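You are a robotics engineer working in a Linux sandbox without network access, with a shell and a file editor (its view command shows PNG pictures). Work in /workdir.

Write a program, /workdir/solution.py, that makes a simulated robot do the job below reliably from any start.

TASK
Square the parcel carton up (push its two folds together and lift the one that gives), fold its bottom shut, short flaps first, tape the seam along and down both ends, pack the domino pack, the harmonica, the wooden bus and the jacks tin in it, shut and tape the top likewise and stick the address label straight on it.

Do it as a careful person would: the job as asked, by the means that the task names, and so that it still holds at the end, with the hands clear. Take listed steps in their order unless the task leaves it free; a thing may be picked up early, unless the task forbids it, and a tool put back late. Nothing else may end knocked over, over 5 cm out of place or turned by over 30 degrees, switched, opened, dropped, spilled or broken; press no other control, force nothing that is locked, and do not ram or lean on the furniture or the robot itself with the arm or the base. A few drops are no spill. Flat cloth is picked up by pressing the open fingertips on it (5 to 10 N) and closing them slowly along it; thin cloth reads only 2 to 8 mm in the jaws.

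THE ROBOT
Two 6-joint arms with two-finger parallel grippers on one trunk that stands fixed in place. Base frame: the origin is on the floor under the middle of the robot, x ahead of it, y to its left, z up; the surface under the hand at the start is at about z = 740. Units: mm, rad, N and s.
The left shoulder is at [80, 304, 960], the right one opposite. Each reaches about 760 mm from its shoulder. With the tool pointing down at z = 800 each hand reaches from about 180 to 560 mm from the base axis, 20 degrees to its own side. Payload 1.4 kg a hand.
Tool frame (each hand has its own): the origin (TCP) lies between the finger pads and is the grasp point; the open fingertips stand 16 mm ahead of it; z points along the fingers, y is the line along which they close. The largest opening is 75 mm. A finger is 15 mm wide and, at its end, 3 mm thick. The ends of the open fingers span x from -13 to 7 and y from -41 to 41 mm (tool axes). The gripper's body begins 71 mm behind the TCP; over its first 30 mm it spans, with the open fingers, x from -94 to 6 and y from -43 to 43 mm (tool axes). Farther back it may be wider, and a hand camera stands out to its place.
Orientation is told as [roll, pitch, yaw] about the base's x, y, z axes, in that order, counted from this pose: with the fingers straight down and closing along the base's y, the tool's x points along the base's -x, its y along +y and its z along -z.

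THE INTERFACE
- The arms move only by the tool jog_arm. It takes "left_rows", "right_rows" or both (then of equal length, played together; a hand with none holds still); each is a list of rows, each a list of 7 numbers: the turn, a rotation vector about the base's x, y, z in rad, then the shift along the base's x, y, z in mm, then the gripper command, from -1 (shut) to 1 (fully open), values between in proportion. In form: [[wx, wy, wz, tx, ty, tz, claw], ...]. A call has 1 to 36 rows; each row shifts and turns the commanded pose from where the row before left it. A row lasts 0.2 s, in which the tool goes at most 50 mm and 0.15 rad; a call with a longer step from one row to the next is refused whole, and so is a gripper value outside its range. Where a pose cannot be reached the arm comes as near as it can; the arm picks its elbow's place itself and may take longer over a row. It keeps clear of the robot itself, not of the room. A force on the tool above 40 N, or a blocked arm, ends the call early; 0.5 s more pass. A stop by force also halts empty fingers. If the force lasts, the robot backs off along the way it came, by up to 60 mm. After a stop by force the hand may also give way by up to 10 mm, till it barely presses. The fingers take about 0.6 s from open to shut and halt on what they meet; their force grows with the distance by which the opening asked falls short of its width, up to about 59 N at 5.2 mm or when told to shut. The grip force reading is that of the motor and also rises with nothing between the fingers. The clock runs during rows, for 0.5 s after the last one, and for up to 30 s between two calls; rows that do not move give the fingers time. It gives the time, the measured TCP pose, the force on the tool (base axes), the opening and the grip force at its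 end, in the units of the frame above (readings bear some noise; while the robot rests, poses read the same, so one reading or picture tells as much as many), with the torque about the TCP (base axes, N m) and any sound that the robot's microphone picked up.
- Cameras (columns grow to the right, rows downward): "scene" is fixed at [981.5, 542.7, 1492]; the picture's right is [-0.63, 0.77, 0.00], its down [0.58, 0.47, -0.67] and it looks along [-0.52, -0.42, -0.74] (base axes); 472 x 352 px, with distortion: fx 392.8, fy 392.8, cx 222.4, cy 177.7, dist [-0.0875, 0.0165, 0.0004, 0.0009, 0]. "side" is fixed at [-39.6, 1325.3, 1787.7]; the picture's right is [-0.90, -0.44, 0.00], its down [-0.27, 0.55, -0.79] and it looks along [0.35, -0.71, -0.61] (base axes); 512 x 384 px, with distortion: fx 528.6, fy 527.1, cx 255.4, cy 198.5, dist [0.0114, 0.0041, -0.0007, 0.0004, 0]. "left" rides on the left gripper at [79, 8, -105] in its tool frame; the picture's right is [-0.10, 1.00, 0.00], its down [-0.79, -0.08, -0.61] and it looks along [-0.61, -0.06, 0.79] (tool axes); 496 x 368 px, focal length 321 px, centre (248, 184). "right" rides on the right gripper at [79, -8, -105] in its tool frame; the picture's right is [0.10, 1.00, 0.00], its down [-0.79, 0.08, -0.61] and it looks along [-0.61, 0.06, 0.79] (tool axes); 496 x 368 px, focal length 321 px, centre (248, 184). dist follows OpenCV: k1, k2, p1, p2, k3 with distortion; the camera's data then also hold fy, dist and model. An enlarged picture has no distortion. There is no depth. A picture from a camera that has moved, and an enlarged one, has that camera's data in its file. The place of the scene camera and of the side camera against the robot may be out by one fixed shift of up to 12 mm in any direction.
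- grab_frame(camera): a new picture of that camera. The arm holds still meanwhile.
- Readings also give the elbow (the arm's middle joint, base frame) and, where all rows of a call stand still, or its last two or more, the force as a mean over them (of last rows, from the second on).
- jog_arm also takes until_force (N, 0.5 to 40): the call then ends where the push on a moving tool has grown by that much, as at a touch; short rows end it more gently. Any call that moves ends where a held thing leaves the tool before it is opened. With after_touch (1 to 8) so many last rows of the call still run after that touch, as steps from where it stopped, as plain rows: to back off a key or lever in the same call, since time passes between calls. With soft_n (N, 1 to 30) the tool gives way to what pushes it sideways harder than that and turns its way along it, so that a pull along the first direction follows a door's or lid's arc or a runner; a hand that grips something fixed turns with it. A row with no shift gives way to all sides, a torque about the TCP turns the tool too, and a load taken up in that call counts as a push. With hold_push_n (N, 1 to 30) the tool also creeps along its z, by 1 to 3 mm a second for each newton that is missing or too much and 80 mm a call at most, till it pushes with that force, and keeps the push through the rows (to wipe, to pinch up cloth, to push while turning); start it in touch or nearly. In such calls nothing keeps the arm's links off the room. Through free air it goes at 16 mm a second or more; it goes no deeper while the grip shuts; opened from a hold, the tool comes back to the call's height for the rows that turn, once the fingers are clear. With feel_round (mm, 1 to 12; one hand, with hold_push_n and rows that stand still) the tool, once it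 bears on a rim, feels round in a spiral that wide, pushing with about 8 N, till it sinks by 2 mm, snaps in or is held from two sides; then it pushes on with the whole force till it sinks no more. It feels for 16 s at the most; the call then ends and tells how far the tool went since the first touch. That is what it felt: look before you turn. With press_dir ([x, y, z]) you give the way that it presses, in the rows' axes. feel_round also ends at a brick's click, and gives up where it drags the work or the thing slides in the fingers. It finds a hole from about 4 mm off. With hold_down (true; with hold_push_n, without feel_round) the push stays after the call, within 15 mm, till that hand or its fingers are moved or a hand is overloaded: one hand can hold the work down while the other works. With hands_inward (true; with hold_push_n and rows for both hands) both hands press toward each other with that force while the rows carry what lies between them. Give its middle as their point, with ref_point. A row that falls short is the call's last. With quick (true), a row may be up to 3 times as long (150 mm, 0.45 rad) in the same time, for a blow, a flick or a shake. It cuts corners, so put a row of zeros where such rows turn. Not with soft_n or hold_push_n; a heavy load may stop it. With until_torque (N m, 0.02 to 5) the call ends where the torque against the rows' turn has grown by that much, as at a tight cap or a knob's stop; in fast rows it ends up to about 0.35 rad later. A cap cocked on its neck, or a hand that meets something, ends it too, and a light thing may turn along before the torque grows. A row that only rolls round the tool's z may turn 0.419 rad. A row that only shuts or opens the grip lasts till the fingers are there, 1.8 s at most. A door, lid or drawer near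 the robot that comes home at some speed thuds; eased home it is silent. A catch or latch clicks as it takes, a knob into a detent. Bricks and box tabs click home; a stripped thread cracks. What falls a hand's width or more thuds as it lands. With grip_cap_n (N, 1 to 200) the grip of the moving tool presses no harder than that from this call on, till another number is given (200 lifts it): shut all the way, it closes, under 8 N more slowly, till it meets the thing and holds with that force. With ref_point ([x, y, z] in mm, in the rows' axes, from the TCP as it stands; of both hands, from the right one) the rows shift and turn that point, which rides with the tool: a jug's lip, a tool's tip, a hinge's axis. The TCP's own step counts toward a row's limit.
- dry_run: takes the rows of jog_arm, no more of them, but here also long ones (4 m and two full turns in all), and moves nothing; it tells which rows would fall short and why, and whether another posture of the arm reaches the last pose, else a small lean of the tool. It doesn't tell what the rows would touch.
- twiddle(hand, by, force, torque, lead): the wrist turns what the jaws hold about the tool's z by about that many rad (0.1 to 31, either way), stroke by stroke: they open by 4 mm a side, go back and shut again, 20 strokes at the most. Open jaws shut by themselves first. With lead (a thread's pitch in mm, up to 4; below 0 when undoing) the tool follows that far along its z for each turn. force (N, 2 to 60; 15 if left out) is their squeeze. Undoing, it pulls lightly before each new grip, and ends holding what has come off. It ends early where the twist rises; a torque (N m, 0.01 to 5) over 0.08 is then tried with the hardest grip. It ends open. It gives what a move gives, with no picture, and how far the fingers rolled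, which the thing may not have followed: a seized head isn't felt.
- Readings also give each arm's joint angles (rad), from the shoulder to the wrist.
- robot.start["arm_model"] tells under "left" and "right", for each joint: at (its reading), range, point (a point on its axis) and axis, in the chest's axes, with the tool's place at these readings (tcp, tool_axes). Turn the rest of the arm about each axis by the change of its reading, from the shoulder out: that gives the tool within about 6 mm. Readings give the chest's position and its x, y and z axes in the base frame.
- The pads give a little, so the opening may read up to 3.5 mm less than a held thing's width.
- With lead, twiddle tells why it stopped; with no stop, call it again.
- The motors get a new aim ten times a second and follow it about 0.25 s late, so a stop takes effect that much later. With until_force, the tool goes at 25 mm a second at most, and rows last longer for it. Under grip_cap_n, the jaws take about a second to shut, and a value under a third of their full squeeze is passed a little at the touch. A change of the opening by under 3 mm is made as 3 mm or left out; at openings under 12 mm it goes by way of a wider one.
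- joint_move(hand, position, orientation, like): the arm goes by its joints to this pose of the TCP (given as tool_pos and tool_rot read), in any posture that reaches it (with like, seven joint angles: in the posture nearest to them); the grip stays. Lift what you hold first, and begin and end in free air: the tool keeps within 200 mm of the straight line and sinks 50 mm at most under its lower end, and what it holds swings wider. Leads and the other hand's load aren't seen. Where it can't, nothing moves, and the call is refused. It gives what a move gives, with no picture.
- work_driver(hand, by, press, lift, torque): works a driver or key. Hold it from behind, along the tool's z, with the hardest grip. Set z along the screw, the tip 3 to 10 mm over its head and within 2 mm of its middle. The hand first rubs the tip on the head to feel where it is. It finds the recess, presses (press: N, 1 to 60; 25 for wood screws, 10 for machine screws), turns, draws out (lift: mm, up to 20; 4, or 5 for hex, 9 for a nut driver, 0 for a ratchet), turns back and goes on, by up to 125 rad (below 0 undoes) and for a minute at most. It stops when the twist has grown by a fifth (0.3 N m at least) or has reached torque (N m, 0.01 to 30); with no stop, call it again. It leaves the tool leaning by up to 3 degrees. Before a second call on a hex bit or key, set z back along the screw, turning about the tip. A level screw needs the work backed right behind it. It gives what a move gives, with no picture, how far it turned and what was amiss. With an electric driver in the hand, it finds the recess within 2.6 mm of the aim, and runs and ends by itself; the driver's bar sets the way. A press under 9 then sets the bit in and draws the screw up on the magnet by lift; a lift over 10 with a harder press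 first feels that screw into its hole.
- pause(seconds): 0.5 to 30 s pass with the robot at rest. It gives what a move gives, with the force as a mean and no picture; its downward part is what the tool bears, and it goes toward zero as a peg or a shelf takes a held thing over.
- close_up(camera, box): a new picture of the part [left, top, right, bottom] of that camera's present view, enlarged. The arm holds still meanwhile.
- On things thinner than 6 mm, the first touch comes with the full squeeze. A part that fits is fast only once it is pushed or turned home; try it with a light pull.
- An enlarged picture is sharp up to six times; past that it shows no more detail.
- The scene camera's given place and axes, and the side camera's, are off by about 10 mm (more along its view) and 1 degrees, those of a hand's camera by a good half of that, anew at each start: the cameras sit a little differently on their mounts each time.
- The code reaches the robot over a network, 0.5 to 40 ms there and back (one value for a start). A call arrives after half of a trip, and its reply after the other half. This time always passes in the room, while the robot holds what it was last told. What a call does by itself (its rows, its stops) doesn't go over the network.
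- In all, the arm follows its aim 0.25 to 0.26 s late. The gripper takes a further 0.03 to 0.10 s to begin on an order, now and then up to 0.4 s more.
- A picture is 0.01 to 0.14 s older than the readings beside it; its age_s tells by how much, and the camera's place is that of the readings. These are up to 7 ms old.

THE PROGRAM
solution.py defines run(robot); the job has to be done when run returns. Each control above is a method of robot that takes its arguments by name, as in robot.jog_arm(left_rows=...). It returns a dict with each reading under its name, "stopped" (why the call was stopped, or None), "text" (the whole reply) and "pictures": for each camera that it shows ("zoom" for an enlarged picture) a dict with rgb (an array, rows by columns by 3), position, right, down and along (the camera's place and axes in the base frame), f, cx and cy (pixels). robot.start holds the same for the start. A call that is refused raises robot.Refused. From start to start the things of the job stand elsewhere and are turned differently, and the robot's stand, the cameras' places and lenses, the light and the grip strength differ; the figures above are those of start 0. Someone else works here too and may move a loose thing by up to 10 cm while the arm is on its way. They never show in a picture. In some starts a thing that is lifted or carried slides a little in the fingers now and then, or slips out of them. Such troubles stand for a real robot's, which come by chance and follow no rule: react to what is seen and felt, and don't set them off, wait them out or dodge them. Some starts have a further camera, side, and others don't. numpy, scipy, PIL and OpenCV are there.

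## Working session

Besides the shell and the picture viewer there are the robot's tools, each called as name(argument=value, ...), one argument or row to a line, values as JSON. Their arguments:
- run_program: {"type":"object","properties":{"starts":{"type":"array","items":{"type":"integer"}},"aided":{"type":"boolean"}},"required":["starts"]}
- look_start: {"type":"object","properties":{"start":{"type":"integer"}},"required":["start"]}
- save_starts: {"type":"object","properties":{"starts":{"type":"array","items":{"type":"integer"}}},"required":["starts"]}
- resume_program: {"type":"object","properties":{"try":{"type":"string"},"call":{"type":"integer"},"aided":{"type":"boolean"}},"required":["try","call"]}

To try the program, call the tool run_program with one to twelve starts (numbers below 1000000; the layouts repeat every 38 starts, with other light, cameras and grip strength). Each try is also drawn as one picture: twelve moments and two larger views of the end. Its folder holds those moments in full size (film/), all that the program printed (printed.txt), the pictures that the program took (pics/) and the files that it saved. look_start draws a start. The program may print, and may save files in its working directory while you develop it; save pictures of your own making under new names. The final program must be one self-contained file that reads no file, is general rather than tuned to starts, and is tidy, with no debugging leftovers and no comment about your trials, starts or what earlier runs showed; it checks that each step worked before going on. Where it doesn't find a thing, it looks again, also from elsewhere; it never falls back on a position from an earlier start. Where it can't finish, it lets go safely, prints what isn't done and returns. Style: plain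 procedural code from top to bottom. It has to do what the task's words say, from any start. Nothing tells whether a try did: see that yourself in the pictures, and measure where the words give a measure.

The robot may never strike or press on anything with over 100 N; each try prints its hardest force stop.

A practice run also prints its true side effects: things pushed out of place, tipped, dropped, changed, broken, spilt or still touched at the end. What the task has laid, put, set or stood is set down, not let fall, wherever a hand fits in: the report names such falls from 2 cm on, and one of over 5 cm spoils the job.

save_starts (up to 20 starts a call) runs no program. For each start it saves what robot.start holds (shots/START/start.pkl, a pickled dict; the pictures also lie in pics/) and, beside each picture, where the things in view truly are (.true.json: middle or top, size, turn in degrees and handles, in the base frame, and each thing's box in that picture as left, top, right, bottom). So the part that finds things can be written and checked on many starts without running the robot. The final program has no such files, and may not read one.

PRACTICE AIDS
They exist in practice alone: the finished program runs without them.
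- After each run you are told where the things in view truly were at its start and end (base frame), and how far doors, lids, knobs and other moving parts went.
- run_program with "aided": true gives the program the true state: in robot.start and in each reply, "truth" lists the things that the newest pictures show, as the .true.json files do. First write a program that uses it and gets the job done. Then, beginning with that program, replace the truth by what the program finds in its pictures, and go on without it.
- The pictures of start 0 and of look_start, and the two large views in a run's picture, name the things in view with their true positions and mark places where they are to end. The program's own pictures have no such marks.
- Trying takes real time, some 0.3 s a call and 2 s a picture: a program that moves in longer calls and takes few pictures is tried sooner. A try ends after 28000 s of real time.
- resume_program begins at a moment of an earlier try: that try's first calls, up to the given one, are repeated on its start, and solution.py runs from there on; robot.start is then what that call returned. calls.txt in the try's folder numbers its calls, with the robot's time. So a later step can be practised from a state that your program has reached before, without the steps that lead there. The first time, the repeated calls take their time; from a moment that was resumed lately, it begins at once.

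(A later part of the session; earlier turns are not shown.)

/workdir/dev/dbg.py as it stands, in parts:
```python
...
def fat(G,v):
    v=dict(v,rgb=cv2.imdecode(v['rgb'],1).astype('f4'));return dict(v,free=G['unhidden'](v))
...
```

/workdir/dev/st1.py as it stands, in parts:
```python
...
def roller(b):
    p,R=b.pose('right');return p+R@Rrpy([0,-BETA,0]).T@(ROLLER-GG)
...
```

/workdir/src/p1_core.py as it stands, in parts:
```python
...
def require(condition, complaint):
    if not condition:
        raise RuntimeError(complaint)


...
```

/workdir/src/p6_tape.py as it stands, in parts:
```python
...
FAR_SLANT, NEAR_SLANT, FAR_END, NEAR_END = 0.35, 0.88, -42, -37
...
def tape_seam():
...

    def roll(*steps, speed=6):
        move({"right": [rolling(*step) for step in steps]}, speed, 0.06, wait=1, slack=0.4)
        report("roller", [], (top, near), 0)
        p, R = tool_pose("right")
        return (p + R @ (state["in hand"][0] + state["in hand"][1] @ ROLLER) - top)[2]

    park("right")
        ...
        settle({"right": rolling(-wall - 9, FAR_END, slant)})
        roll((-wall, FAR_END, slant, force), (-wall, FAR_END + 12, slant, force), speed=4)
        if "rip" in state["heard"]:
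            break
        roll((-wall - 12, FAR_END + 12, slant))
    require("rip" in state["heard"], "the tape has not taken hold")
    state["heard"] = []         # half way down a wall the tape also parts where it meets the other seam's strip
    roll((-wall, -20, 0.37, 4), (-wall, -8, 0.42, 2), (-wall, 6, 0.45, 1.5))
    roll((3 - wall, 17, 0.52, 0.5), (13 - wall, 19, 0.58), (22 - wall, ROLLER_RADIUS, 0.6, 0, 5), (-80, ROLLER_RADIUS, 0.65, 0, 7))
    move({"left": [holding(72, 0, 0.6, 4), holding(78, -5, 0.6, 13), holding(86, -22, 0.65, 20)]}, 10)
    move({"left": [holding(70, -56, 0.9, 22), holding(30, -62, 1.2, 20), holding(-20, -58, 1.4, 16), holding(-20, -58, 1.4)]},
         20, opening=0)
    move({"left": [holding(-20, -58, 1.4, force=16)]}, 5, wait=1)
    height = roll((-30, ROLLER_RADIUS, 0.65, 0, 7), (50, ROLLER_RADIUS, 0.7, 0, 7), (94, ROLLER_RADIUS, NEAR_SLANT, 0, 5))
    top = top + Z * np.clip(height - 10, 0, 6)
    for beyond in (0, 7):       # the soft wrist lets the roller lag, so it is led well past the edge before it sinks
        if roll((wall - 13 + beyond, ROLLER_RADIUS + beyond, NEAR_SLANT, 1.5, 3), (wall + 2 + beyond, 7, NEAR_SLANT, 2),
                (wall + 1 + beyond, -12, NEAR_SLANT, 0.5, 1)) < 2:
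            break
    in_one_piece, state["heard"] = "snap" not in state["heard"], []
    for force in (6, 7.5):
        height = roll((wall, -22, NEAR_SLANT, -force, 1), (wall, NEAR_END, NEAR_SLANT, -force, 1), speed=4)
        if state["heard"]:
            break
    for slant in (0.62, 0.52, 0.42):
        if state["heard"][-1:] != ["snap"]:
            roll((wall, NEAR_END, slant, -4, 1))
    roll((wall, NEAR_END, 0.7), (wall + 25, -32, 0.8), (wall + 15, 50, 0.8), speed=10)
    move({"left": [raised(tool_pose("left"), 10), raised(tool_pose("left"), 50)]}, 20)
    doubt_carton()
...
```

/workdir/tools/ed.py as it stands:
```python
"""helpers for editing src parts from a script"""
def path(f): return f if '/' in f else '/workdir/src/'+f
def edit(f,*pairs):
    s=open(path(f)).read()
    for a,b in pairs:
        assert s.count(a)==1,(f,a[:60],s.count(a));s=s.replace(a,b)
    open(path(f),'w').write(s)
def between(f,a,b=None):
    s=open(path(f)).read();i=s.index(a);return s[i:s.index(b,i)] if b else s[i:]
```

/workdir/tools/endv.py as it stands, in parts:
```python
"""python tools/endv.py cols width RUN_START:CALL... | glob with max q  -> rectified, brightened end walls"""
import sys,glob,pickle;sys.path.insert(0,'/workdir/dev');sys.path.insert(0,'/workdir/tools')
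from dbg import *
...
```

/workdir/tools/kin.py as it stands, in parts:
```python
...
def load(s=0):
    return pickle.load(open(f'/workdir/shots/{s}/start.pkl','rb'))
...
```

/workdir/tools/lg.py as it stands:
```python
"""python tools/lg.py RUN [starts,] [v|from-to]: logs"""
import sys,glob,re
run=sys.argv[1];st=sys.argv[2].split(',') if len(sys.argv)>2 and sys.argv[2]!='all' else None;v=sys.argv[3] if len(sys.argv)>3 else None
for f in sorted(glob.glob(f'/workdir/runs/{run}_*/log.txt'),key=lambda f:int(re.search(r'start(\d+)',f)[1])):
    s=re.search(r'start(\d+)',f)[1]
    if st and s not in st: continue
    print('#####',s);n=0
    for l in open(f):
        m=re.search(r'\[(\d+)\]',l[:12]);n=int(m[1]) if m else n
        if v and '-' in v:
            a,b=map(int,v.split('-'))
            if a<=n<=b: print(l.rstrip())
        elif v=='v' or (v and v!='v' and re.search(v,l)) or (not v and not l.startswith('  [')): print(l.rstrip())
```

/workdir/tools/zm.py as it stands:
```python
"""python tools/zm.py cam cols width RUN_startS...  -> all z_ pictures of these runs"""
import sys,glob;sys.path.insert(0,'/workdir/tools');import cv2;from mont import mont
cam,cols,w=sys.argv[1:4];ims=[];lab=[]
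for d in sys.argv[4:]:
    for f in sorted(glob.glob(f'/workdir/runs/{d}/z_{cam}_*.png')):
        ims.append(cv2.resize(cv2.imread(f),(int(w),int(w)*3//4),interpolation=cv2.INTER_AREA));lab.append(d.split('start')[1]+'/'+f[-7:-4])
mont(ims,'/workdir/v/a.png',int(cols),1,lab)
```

```bash
cd /workdir; python3 tools/lg.py 108 131 140-200 | cut -c1-170; python3 tools/zm.py side 3 330 108_start131; cp v/a.png v/b.png; python3 tools/zm.py scene 3 330 108_start131
```

```text
##### 131
  [140] r r [ 437. -351.  833.] F[-1.  1. -5.] w21.8
  [141] r r [ 475. -163. 1159.] F[-0.  1. -6.] w21.8
  [142] r r [ 478.  -85. 1109.] F[ 1. -1. -3.] w21.8
[143] held gun q0.92 [-1.6 -0.2  3.1]
  [144] r r [ 529.  -67. 1055.] F[-5. -1. -6.] w21.8
[145] held gun q0.94 [-0.6 -0.4  3.6]
  [146] r r [ 527.  -67. 1052.] F[ 4.  0. -3.] w21.8
  [147] r r [ 527.  -66. 1054.] F[ 1.  0. -4.] w21.8
  [148] r r [ 515.  -69. 1066.] F[ 4.  1. -5.] w21.8  heard: rip, rip
[148] roller q0.00 along -125.6 side 1.9 up -30.6 psi 0.34 roll 0.01 yaw 0.20
  [149] r r [ 493.  -79. 1102.] F[-2.  1. -5.] w21.8
[149] roller q0.00 along -123.2 side 1.3 up 8.8 psi 0.44 roll 0.01 yaw 0.00
  [150] r r [ 479.  -81. 1106.] F[ 2. -0. -3.] w21.8
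[150] roller q0.00 along -118.9 side 0.9 up 15.7 psi 0.50 roll 0.01 yaw -0.00
  [151] r r [ 461.  -85. 1106.] F[ 3. -0. -3.] w21.8
[151] roller q0.00 along -114.3 side 2.2 up 20.2 psi 0.58 roll 0.01 yaw 0.00
  [152] r r [ 452.  -88. 1095.] F[5. 2. 1.] w21.8  heard: rip
[152] roller q0.00 along -113.5 side 3.6 up 13.5 psi 0.63 roll 0.02 yaw -0.00
  [153] r r [ 433.  -91. 1093.] F[3. 1. 3.] w21.8  heard: rip
[153] roller q0.00 along -94.4 side 3.2 up 11.8 psi 0.63 roll 0.01 yaw -0.01
  [154] r r [ 418.  -94. 1090.] F[0. 1. 3.] w21.8
[154] roller q0.00 along -83.1 side 2.9 up 11.0 psi 0.66 roll 0.01 yaw -0.01
eeds
    action()
    ~~~~~~^^
  File "/workdir/src/p9_run.py", line 116, in tape
    in_one_piece = tape_seam()
  File "/workdir/src/p6_tape.py", line 204, in tape_seam
    roll((-wall, -20, 0.37, 4), (-wall, -8, 0.42, 2), (-wall, 6, 0.45, 1.5))
    ~~~~^^^^^^^^^^^^^^^^^^^^^^^^^^^^^^^^^^^^^^^^^^^^^^^^^^^^^^^^^^^^^^^^^^^^
  File "/workdir/src/p6_tape.py", line 180, in roll
    report("roller", [], (top, near), 0)
    ~~~~~~^^^^^^^^^^^^^^^^^^^^^^^^^^^^^^
  File "/workdir/dev/dbg.py", line 42, in report
    if tag=='roller' and G.get('HOOK'): h=G.pop('HOOK');h(G,sys._getframe(2).f_locals,lambda at,half=130:zoom(robot,G,found[0]+found[1]*at,D['n'],half))
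                                                        ~^^^^^^^^^^^^^^^^^^^^^^^^^^^^^^^^^^^^^^^^^^^^^^^^^^^^^^^^^^^^^^^^^^^^^^^^^^^^^^^^^^^^^^^^^^^^^^^
  File "solution.py", line 10, in hook
    raise SystemError('done')
SystemError: done
```

View /workdir/v/a.png

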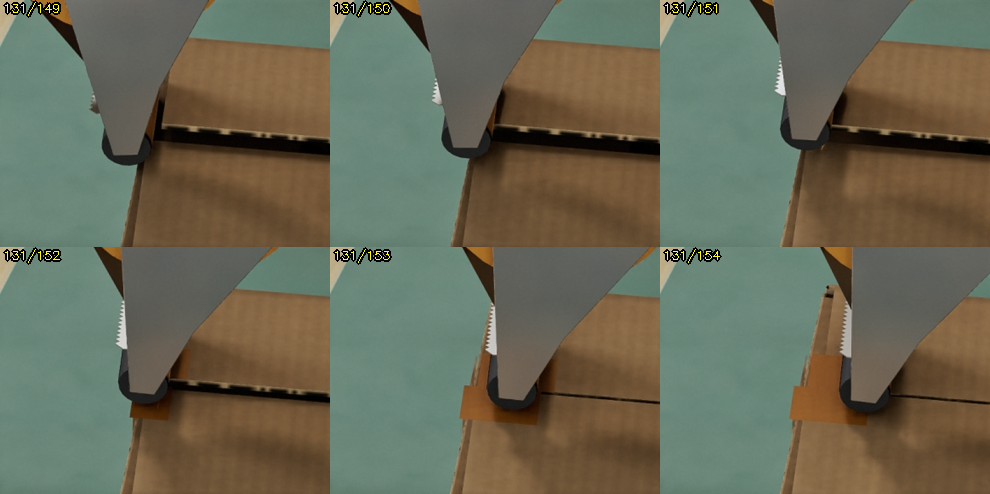

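```bash
cd /workdir; grep -n "^LONG\|^CARD\|LONG, " src/p3_calib.py src/p2_camera.py | head; python3 - <<'EOF'
import re,glob
rows=[]
for f in sorted(glob.glob('/workdir/runs/10[0-9]_*/log.txt')+glob.glob('/workdir/runs/9[5-9]_*/log.txt')):
    prev=None
    for l in open(f):
        m=re.match(r'\[(\d+)\] roller.*along (\S+) side (\S+) up (\S+) psi (\S+)',l)
        if m:
            a=list(map(float,m.groups()))
            if prev and prev[1]<-112 and prev[3]>-5 and a[4]>.6: rows.append('%s:%d/%d>%d/%d/%d'%(f.split('start')[1][:3],prev[1],prev[3],a[1],a[2],a[3]))
            prev=a
print(len(rows),' '.join(rows))
EOF
```

```text
src/p3_calib.py:6:CARD = 3.5
src/p3_calib.py:7:LONG, SHORT = 220, 150                  # the carton's inner sizes
src/p3_calib.py:8:LONG_WALL, SHORT_WALL, FLAP = 91, 82, 76
src/p3_calib.py:15:CARD_GLOW = 0.7                         # pixels by which blur spreads the brighter side of an edge
src/p3_calib.py:26:    for side, z, slope, length, wall in ((75, 4, 0, LONG, LONG_WALL), (-110, 6.3, -0.035, SHORT, SHORT_WALL),
src/p3_calib.py:27:                                         (-75, 11, 0, LONG, LONG_WALL), (110, 8.3, -0.035, SHORT, SHORT_WALL)):
57 104:-118/7>-62/1/10 100:-121/7>-82/3/8 100:-121/6>-79/1/7 101:-122/6>-84/0/10 101:-122/7>-82/0/10 101:-119/9>-79/2/10 105:-123/4>-86/2/8 105:-124/4>-85/1/8 106:-122/7>-78/-1/9 106:-118/6>-76/-2/4 107:-122/5>-80/0/7 107:-123/4>-83/-2/7 107:-119/7>-78/0/6 108:-120/6>-81/-1/7 108:-120/6>-80/-2/7 108:-121/7>-78/-1/8 111:-123/4>-81/1/6 111:-121/3>-82/1/6 113:-119/5>-81/0/8 113:-119/3>-81/-1/8 76/:-123/6>-84/-2/12 76/:-123/7>-84/-2/12 76/:-122/8>-87/0/14 79/:-119/5>-82/0/9 79/:-120/8>-84/0/13 79/:-122/5>-82/1/8 90/:-119/4>-79/1/5 90/:-118/4>-80/0/6 124:-121/7>-83/0/9 124:-121/7>-80/-3/10 125:-148/10>-79/-1/7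 125:-149/8>-81/0/7 125:-119/7>-81/1/8 126:-120/4>-82/0/8 127:-121/9>-76/0/9 127:-121/5>-80/-4/8 128:-121/4>-81/1/6 128:-119/4>-80/0/6 129:-120/8>-80/0/10 129:-121/9>-80/0/9 130:-122/3>-81/0/7 130:-120/4>-80/0/7 131:-124/5>-109/27/6 132:-124/5>-86/1/8 132:-123/3>-83/1/7 133:-122/4>-80/0/9 133:-122/7>-78/-1/9 134:-122/8>-81/2/9 134:-122/6>-80/-1/7 135:-119/6>-78/1/8 135:-121/5>-81/0/8 126:-120/5>-83/1/9 132:-122/6>-83/1/8 126:-121/3>-84/1/9 132:-123/6>-83/1/9 131:-114/20>-113/3/13 131:-113/13>-94/3/11
```

```bash
cd /workdir; cat > /tmp/e.py <<'EOF'
import sys;sys.path.insert(0,'/workdir/tools')
from ed import *
edit('p6_tape.py',
("""    def roll(*steps, speed=6):
""","""    def roll(*steps, speed=6):
        \"\"\"Returns how far along the seam and how high the roller has got.\"\"\"
"""),
("""        return (p + R @ (state["in hand"][0] + state["in hand"][1] @ ROLLER) - top)[2]
""","""        return vec(near, Z) @ (p + R @ (state["in hand"][0] + state["in hand"][1] @ ROLLER) - top)
"""),
("""    roll((3 - wall, 17, 0.52, 0.5), (13 - wall, 19, 0.58), (22 - wall, ROLLER_RADIUS, 0.6, 0, 5), (-80, ROLLER_RADIUS, 0.65, 0, 7))
""","""    for above in (0, 8):        # a flap may stand a little proud, so the roller comes down well past its edge
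        ahead = roll((3 - wall, 17 + above, 0.52, 0.5), (15 - wall, 21 + above, 0.58), (26 - wall, 19 + above, 0.6),
                     (30 - wall, ROLLER_RADIUS, 0.6, 0, 5), (-80, ROLLER_RADIUS, 0.65, 0, 7))[0]
        if ahead > -97:
            break
    require(ahead > -97, "the roller does not get onto the seam")
"""),
("(94, ROLLER_RADIUS, NEAR_SLANT, 0, 5))\n","(94, ROLLER_RADIUS, NEAR_SLANT, 0, 5))[1]\n"),
("(wall + 1 + beyond, -12, NEAR_SLANT, 0.5, 1)) < 2:","(wall + 1 + beyond, -12, NEAR_SLANT, 0.5, 1))[1] < 2:"),
("(wall, NEAR_END, NEAR_SLANT, -force, 1), speed=4)","(wall, NEAR_END, NEAR_SLANT, -force, 1), speed=4)[1]"))
EOF
python3 /tmp/e.py; python3 tools/lg.py 103 126 325-384 | cut -c1-180; python3 tools/lg.py 103 126 'gun q' | cut -c1-150
```

```text
##### 126
  [325] lr l [401.  43. 929.] F[ 0. -0.  1.] w0.0 r [ 460. -157.  954.] F[-3.  0. -0.] w0.0
  [326] lr l [405.  42. 926.] F[-1. -0. -0.] w0.0 r [ 487. -159.  926.] F[-2.  1.  0.] w0.0
  [327] rl l [406.  38. 833.] F[ 0. -0.  2.] w0.0 r [ 488. -153.  889.] F[ 0. -0.  1.] w0.0
  [328] rl l [406.  38. 832.] F[-0.  0.  3.] w0.0 r [ 486. -154.  887.] F[ 1. -0.  0.] w0.0
  [329] rl l [416.  13. 835.] F[-1.  2.  1.] w0.0 r [ 477. -136.  888.] F[ 3. -2. -1.] w0.0
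  [330] r r [457. -81. 843.] F[ 2. -5. 10.] w0.0
  [332] rl l [402.  43. 927.] F[ 0.  0. -1.] w0.0 r [ 487. -159.  927.] F[ 5. -2. -0.] w0.0
  [333] lr l [ 355.   77. 1017.] F[-2. -0. -0.] w75.1 r [ 395. -194. 1047.] F[2. 0. 1.] w75.1
  [334] lr l [ 334.   86. 1055.] F[ 1. -1.  1.] w75.1 r [ 368. -219. 1084.] F[1. 0. 1.] w75.1
[336] carton q0.78 [('dom',[-3,-2,-26],0,0),('har',[2,-44,-30],0,0),('woo',[0,44,-28],1,0),('jac',[1,0,2],70,0)] on bottom [445.4 -59.3] 22.8 sh 90.0 fl [90. 90. 70.  0.] | err [-1
  [337] lr l [392.  51. 947.] F[0. 0. 1.] w0.7 r [ 461. -158.  957.] F[4. 0. 1.] w0.0
  [338] lr l [402.  42. 927.] F[-1. -0.  0.] w0.7 r [ 489. -160.  928.] F[-4.  1. -2.] w0.0
  [339] lr l [407.  36. 887.] F[ 2. -1.  1.] w0.7 r [ 486. -156.  835.] F[ 2. -1. -1.] w0.0
  [340] lr l [405.  38. 887.] F[-0. -1.  1.] w0.7 r [ 486. -156.  832.] F[-4.  1.  2.] w0.0
  [341] lr l [413.  16. 891.] F[-1.  0.  1.] w0.7 r [ 475. -130.  833.] F[-3.  0.  1.] w0.0
  [342] l l [436. -40. 844.] F[-2.  4.  8.] w0.4
  [344] lr l [400.  40. 927.] F[-1.  0. -0.] w0.7 r [ 488. -157.  923.] F[-2.  0. -1.] w0.0
  [345] lr l [ 353.   73. 1014.] F[ 0. -0. -2.] w75.1 r [ 397. -194. 1048.] F[2. 0. 2.] w75.1
  [346] lr l [ 333.   84. 1053.] F[ 1. -1. -1.] w75.1 r [ 369. -217. 1082.] F[ 2. -0.  2.] w75.1
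[348] carton q0.80 [('dom',[-3,-2,-26],1,0),('har',[2,-45,-30],0,0),('woo',[0,44,-28],1,0),('jac',[1,0,2],70,0)] on bottom [445.1 -61.9] 24.1 sh 90.0 fl [90. 90. 81. 53.] | err [-1
=== [348] tape the top  t=1000 real=1365 cpu=66
  [349] r r [ 334. -389. 1047.] F[-2.  1. -2.] w75.1
  [350] l l [383. -75. 937.] F[-1.  3. -1.] w75.1
  [351] l l [381. -91. 934.] F[-0.  1.  0.] w75.1
  [352] l l [ 392. -102.  858.] F[-1. -1.  7.] w75.1
  [353] l l [384. -94. 841.] F[ 0. -1. 18.] w75.1
  [354] r r [ 337. -259.  939.] F[-1. -0.  0.] w75.1
[355] gun q0.84 [ 383.1 -223.5   -0. ]
  [356] r r [ 347. -240.  823.] F[ 2.  1. -1.] w55.1
  [357] r r [ 346. -238.  826.] F[ 0.  1. -0.] w55.1
  [358] r r [ 347. -240.  812.] F[-0.  0.  0.] w55.1
[359] gun q0.63 at [ 385.7 -172.1] 25.5 err [-1.6 54.7] 26.6 tilt 0
  [360] r r [ 347. -240.  843.] F[ 0. -1. -2.] w55.1
  [361] r r [ 330. -241.  940.] F[-1.  0. -1.] w75.1
  [362] r r [ 330. -241.  940.] F[0. 1. 0.] w75.1
[363] gun q0.81 [ 388.  -224.5   -0. ]
  [364] r r [ 350. -240.  827.] F[ 0. -0.  0.] w55.1
  [365] r r [ 352. -241.  813.] F[1. 0. 0.] w55.1
[366] gun q0.63 at [ 379.4 -180.9] 24.0 err [-7.8 45.8] 25.1 tilt 0
  [367] r r [ 354. -243.  844.] F[-0.  1. -2.] w55.1
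  [368] r r [ 334. -242.  938.] F[-1.  1. -0.] w75.1
[369] gun q0.82 [ 387.2 -224.9   -0. ]
  [370] r r [ 350. -241.  828.] F[ 2.  1. -0.] w55.1
  [371] r r [ 349. -241.  828.] F[2. 0. 0.] w55.1
  [372] r r [ 350. -240.  812.] F[ 0. -0.  2.] w55.1
[373] gun q0.64 at [ 386.5 -173.4] 24.8 err [-0.7 53.3] 25.9 tilt 0
  [374] r r [ 350. -241.  841.] F[ 0.  0. -2.] w55.1
  [375] r r [ 335. -242.  938.] F[-0.  0.  1.] w75.1
  [376] r r [ 335. -242.  938.] F[-1.  1. -1.] w75.1
[377] gun q0.81 [ 386.8 -224.1   -0. ]
  [378] r r [ 348. -240.  829.] F[2. 1. 0.] w55.1
  [379] r r [ 348. -240.  829.] F[2. 0. 1.] w55.1
  [380] r r [ 350. -240.  812.] F[-0. -1.  2.] w55.1
[381] gun q0.64 at [ 386.4 -172.8] 25.3 err [-0.9 53.9] 26.4 tilt 0
  [382] r r [ 351. -240.  842.] F[-0.  0. -2.] w55.1
!! [382] Could not tape the top: the tape gun cannot be taken tape:116 tape_seam:189 fetch_gun:125 take_gun:84
  [383] r r [ 351. -240.  842.] F[-1. -0. -2.] w55.1
  [384] r r [ 325. -239.  938.] F[ 0.  0. -1.] w55.1
##### 126
[141] gun q0.81 [ 383.3 -222.4   -0. ]
[145] gun q0.53 at [ 383.3 -225.4] -1.5 err [-4.   1.3] -1.3 tilt 0
[151] held gun q0.91 [2.1 1.4 4.6] err centre [1.9 3.9 2.8] handle [2.  3.8 3.3] tilt 0.0
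[153] held gun q0.91 [1.5 1.2 3.6] err centre [1.3 5.4 1.6] handle [2.3 5.2 2.3] tilt 0.7
[355] gun q0.84 [ 383.1 -223.5   -0. ]
[359] gun q0.63 at [ 385.7 -172.1] 25.5 err [-1.6 54.7] 26.6 tilt 0
[363] gun q0.81 [ 388.  -224.5   -0. ]
[366] gun q0.63 at [ 379.4 -180.9] 24.0 err [-7.8 45.8] 25.1 tilt 0
[369] gun q0.82 [ 387.2 -224.9   -0. ]
[373] gun q0.64 at [ 386.5 -173.4] 24.8 err [-0.7 53.3] 25.9 tilt 0
[377] gun q0.81 [ 386.8 -224.1   -0. ]
[381] gun q0.64 at [ 386.4 -172.8] 25.3 err [-0.9 53.9] 26.4 tilt 0
[399] gun q0.84 [ 383.2 -223.7   -0. ]
[403] gun q0.54 at [ 371.  -200.3] 14.5 err [-16.3  26.5] 15.6 tilt 0
[407] gun q0.82 [ 387.7 -224.5   -0. ]
[410] gun q0.61 at [ 376.7 -182.9] 22.7 err [-10.6  43.9] 23.9 tilt 0
[413] gun q0.82 [ 387.5 -224.6   -0. ]
[416] gun q0.61 at [ 382.8 -178.5] 24.1 err [-4.5 48.2] 25.2 tilt 0
[419] gun q0.82 [ 386.9 -224.6   -0. ]
[423] gun q0.58 at [ 374.3 -181.8] 22.9 err [-13.  45.] 24.0 tilt 0
[441] gun q0.85 [ 383.2 -223.5   -0. ]
[445] gun q0.58 at [ 381.5 -175.2] 25.0 err [-4.8 51.6] 26.1 tilt 0
[448] gun q0.82 [ 387.9 -224.5   -0. ]
[451] gun q0.59 at [ 377.2 -181.2] 23.2 err [-9.1 45.6] 24.3 tilt 0
[454] gun q0.82 [ 387.4 -224.1   -0. ]
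[458] gun q0.60 at [ 384.6 -174.9] 24.9 err [-1.7 51.8] 26.0 tilt 0
[462] gun q0.82 [ 387.5 -224.3   -0. ]
[466] gun q0.55 at [ 384.  -181.8] 24.8 err [-2.3 45. ] 25.9 tilt 0
```

```bash
cd /workdir; python3 tools/ov.py 2 1.0 103_126:359 103_126:145; sed -n 60,197p src/p4_things.py
```

```text
        low, high = np.array(COLOURS[name], np.float32).T
        fits.append(np.minimum(view["tints"] - low, high - view["tints"]).min(2))
    return np.clip(np.max(fits, 0) / 0.05 + 0.5, 0, 1)


def signal(view, own, around=("board", "wood"), hidden_by=()):
    """1 on a thing's own colours, -1 on those round it, 0 where the picture does not tell."""
    inside = coloured(view, own)
    image = (inside - coloured(view, around) * (1 - inside)) * view["free"]
    covering = [box for name in hidden_by for box in state["solids"].get(name, [])]
    return image * (1 - cv2.dilate(silhouette(view, covering), np.ones((5, 5)))) if covering else image


def covered(views, images, solid):
    """The sum of the views' images over the solid's silhouettes."""
    masks = [silhouette(view, solid) for view in views]
    return sum(cv2.mean(image, mask)[0] * cv2.countNonZero(mask) for image, mask in zip(images, masks))


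def likeness(views, signals, solid):
    """The signals' mean on the solid: near 1 where it is truly there."""
    return covered(views, signals, solid) / (covered(views, [view["free"] for view in views], solid) + 300)


def fit_shape(views, signals, shape, guess, spread, rounds=16):
    """The figures for which shape(figures) covers most of the signals, and their likeness."""
    chance, size = np.random.default_rng(0), len(guess)
    middle, scatter, best = np.zeros(size), np.eye(size), np.zeros(size)
    for _ in range(rounds):
        trials = np.vstack([best, chance.multivariate_normal(middle, scatter, 8 * size + 16)])
        worth = [covered(views, signals, shape(guess + trial * spread)) - 3 * trial @ trial for trial in trials]
        elite = trials[np.argsort(worth)[::-1][:len(trials) // 5]]
        scatter = 0.35 * scatter + 0.65 * (elite - middle).T @ (elite - middle) / len(elite)
        middle, best = elite.mean(0), elite[0]
    figures = guess + middle * spread
    return figures, likeness(views, signals, shape(figures))


def search_map(views, signals, z, half, near=None):
    """The best place and yaw, on or just off the board, for a level rectangle at height z."""
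    x, y, _ = state["board"]
    grid = ground_grid((x - 290, x + 260), (y - 560, y + 560), z, 4)
    if near is not None:
        grid = ground_grid((near[0] - 190, near[0] + 190), (near[1] - 190, near[1] + 190), z, 4)
    total, count = evidence(views, signals, grid)
    inside = (np.abs(grid[..., :2] - (x - 25, y)) < BOARD_HALF[:2] + (15, 50)).all(-1)
    return best_rectangle((total / (count + 0.7) + 0.25) * inside - 0.25, grid, half, 8, np.arange(0, np.pi, 0.15))


def item_shape(name, middle, R, part=0):
    """A thing as a solid: all of it, or with part = 2 its coloured part."""
    half = ITEMS[name][part] / 2
    middle = middle + R[:, 2] * (ITEMS[name][0][2] / 2 - half[2])
    return drum(middle, R, half[0], half[2]) if name == "jacks tin" else [(middle, R, half)]


def beyond_board(spots):
    return (np.abs((spots[..., :2] - state["board"][:2]) @ rot(Z * state["board"][2])[:2, :2]) - BOARD_HALF[:2]).max(-1)


def item_solid(name, x, y, yaw, part=0):
    """A thing that lies on the board, or on the table beside it."""
    ground = BOARD_TOP - np.interp(beyond_board(vec(x, y)), (-3, 15), (0, 2 * BOARD_HALF[2]))
    return item_shape(name, vec(x, y, ground + ITEMS[name][0][2] / 2), rot(Z * yaw), part)


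def gun_solid(middle, R, nose=True):
    """The tape gun: x runs from the handle to the roller, z along the roller."""
    solid = [(middle + R @ vec(x, -17.5, 0), R, vec(21.5, 11.5, 16)) for x in (-131.5, -88.5, -45.5)]
    solid += drum(middle + R @ ROLL, R, 54, 25)
    if nose:
        solid += [(middle + R @ vec(112, -36, 0), R @ rot(Z * -0.5), vec(42, 18, GUN_HALF_WIDTH)),
                  (middle + R @ ROLL, R, vec(22, 22, GUN_HALF_WIDTH))]
    return solid


def lying_gun(x, y, yaw, nose=True):
    return gun_solid(vec(x, y, BOARD_TOP + GUN_HALF_WIDTH), rot(Z * yaw), nose)


def feeder_solid(x, y, yaw):
    return [(vec(x, y, BOARD_TOP + FEEDER[2] / 2), rot(Z * yaw), FEEDER / 2)]


def label_solid(x, y, yaw, z=BOARD_TOP + FEEDER[2]):
    return [(vec(x, y, z), rot(Z * yaw), LABEL / 2)]


def item_signal(name, view):
    """The signal of a thing; what looks like the table's wood in front of the board is glare on the bus."""
    colours, (height, width) = ITEMS[name][1], view["free"].shape
    hiding = ["gun", "feeder", "label", "carton"] + ["domino pack", "jacks tin"] * (name == "harmonica")
    rays = rays_through(view, np.dstack(np.meshgrid(np.arange(width), np.arange(height))))
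    spots = view["eye"] + rays * (view["eye"][2] - BOARD_TOP) / np.maximum(-rays[..., 2:], 1e-3)
    return np.where((beyond_board(spots) < -6) & (name == "wooden bus"),
                    signal(view, colours + ["wood"], ["board"], hiding), signal(view, colours, hidden_by=hiding))


def clear_of_fingers(view):
    """The view with a wider margin round the fingers' roots, whose edges look like steel."""
    free, lower = view["free"].copy(), slice(len(view["free"]) * 3 // 5, None)
    free[lower] = cv2.erode(free, np.ones((9, 33)))[lower]
    return dict(view, free=free)


def see_item(name, views, near=None):
    size, _, seen = ITEMS[name]
    views = [clear_of_fingers(view) for view in views] if name == "harmonica" else views
    signals = [item_signal(name, view) for view in views]
    guess = search_map(views, signals, BOARD_TOP + size[2], seen[:2] / 2, near)
    figures, quality = fit_shape(views, signals, lambda f: item_solid(name, *f, 2), guess, vec(5, 5, 0.12))
    solid = item_solid(name, *figures, 2)
    wider = [(middle, R, half + vec(14, 14, 0)) for middle, R, half in solid]
    rim, rim_area = (covered(views, images, wider) - covered(views, images, solid)
                     for images in (signals, [view["free"] for view in views]))
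    return figures, quality * (rim < -0.14 * rim_area)


def see_gun(views):
    def signals(own, around=("board", "wood")):
        return [signal(view, own, around, ["carton"]) for view in views]

    hub = search_map(views, [a + 0.6 * b for a, b in zip(signals(["orange"], ["board"]), signals(["red"], ["wood"]))],
                     BOARD_TOP + 54, vec(47, 47))
    yaws = np.arange(-np.pi, np.pi, 0.04)
    handles = vec(*hub[:2], BOARD_TOP + 45) + np.array([[rot(Z * yaw) @ vec(x, -28, 0) for x in range(-185, -70, 8)]
                                                        for yaw in yaws])
    total, count = evidence(views, signals(["red"]), handles)
    yaw = yaws[(total / (count + 0.7)).sum(1).argmax()]
    guess = vec(*(hub[:2] - (rot(Z * yaw) @ ROLL)[:2]), yaw)
    return fit_shape(views, signals(["red", "orange"]), lambda f: lying_gun(*f, nose=False), guess, vec(6, 6, 0.06))


def see_label(views):
    signals = [signal(view, ["white"], ["board", "wood", "black"]) for view in views]
    guess = search_map(views, signals, BOARD_TOP + FEEDER[2], LABEL[:2] / 2)
    figures, quality = fit_shape(views, signals, lambda f: label_solid(*f), guess, vec(4, 4, 0.08))
    return vec(*figures[:2], wrap(figures[2], np.pi)), quality
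```

View /workdir/v/a.png

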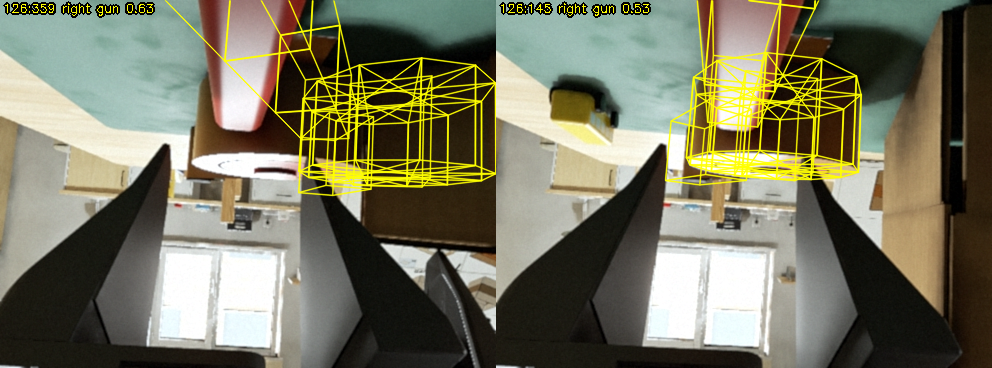

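```bash
cd /workdir; cat > /tmp/gs.py <<'EOF'
import sys;sys.path.insert(0,'/workdir/dev')
from dbg import *
G=load();S=G['state'];vec=G['vec'];rot=G['rot'];Z=G['Z']
rows=[]
for f in sorted(glob.glob('/workdir/runs/10[0-3]_*/rep/*[0-9]_gun.pkl')+glob.glob('/workdir/runs/09[6-9]_*/rep/*[0-9]_gun.pkl')):
    R=pickle.load(open(f,'rb'))
    if len(R['views'])!=1 or R['views'][0]['tool'][0][2]>850: continue
    if '103_start126' in f and int(f.split('/')[-1][:3])>380: continue
    S.update(R['state']);v=fat(G,R['views'][0]);o=[]
    for hid in((),['carton']):
        fd,q=G['fit_shape']([v],[G['signal'](v,['red','orange'],['board'],hid)],lambda f:G['lying_gun'](*f,nose=False),S['gun'],vec(15,15,.06))
        a,c=np.abs((fd-S['gun'])@rot(Z*fd[2]))[:2];o.append((q,a,c))
    bad=[not(q>.25 and a<30 and c<12) for q,a,c in o];rows.append(o)
    if any(bad): print(f.split('runs/')[1][:12],f.split('/')[-1][:3],*['q%.2f a%.0f c%.0f |'%x for x in o],bad)
rows=np.array(rows);print(len(rows),np.percentile(rows[:,1],[2,10,50,90,98],axis=0).round(2))
EOF
OMP_NUM_THREADS=1 timeout 500 python3 /tmp/gs.py
```

```text
101_start106 325 q0.37 a88 c6 | q0.45 a18 c2 | [True, False]
103_start125 153 q0.55 a24 c12 | q0.55 a24 c12 | [False, True]
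103_start125 199 q0.62 a23 c9 | q0.58 a23 c13 | [False, True]
103_start126 359 q0.63 a24 c45 | q0.45 a16 c2 | [True, False]
103_start126 366 q0.63 a10 c43 | q0.47 a21 c2 | [True, False]
103_start126 373 q0.64 a21 c47 | q0.45 a20 c3 | [True, False]
114 [[ 0.4  0.1  0.2]
 [ 0.4  0.3  0.5]
 [ 0.5  1.6  2.2]
 [ 0.7 14.1  5.5]
 [ 0.8 22.   9.4]]
```

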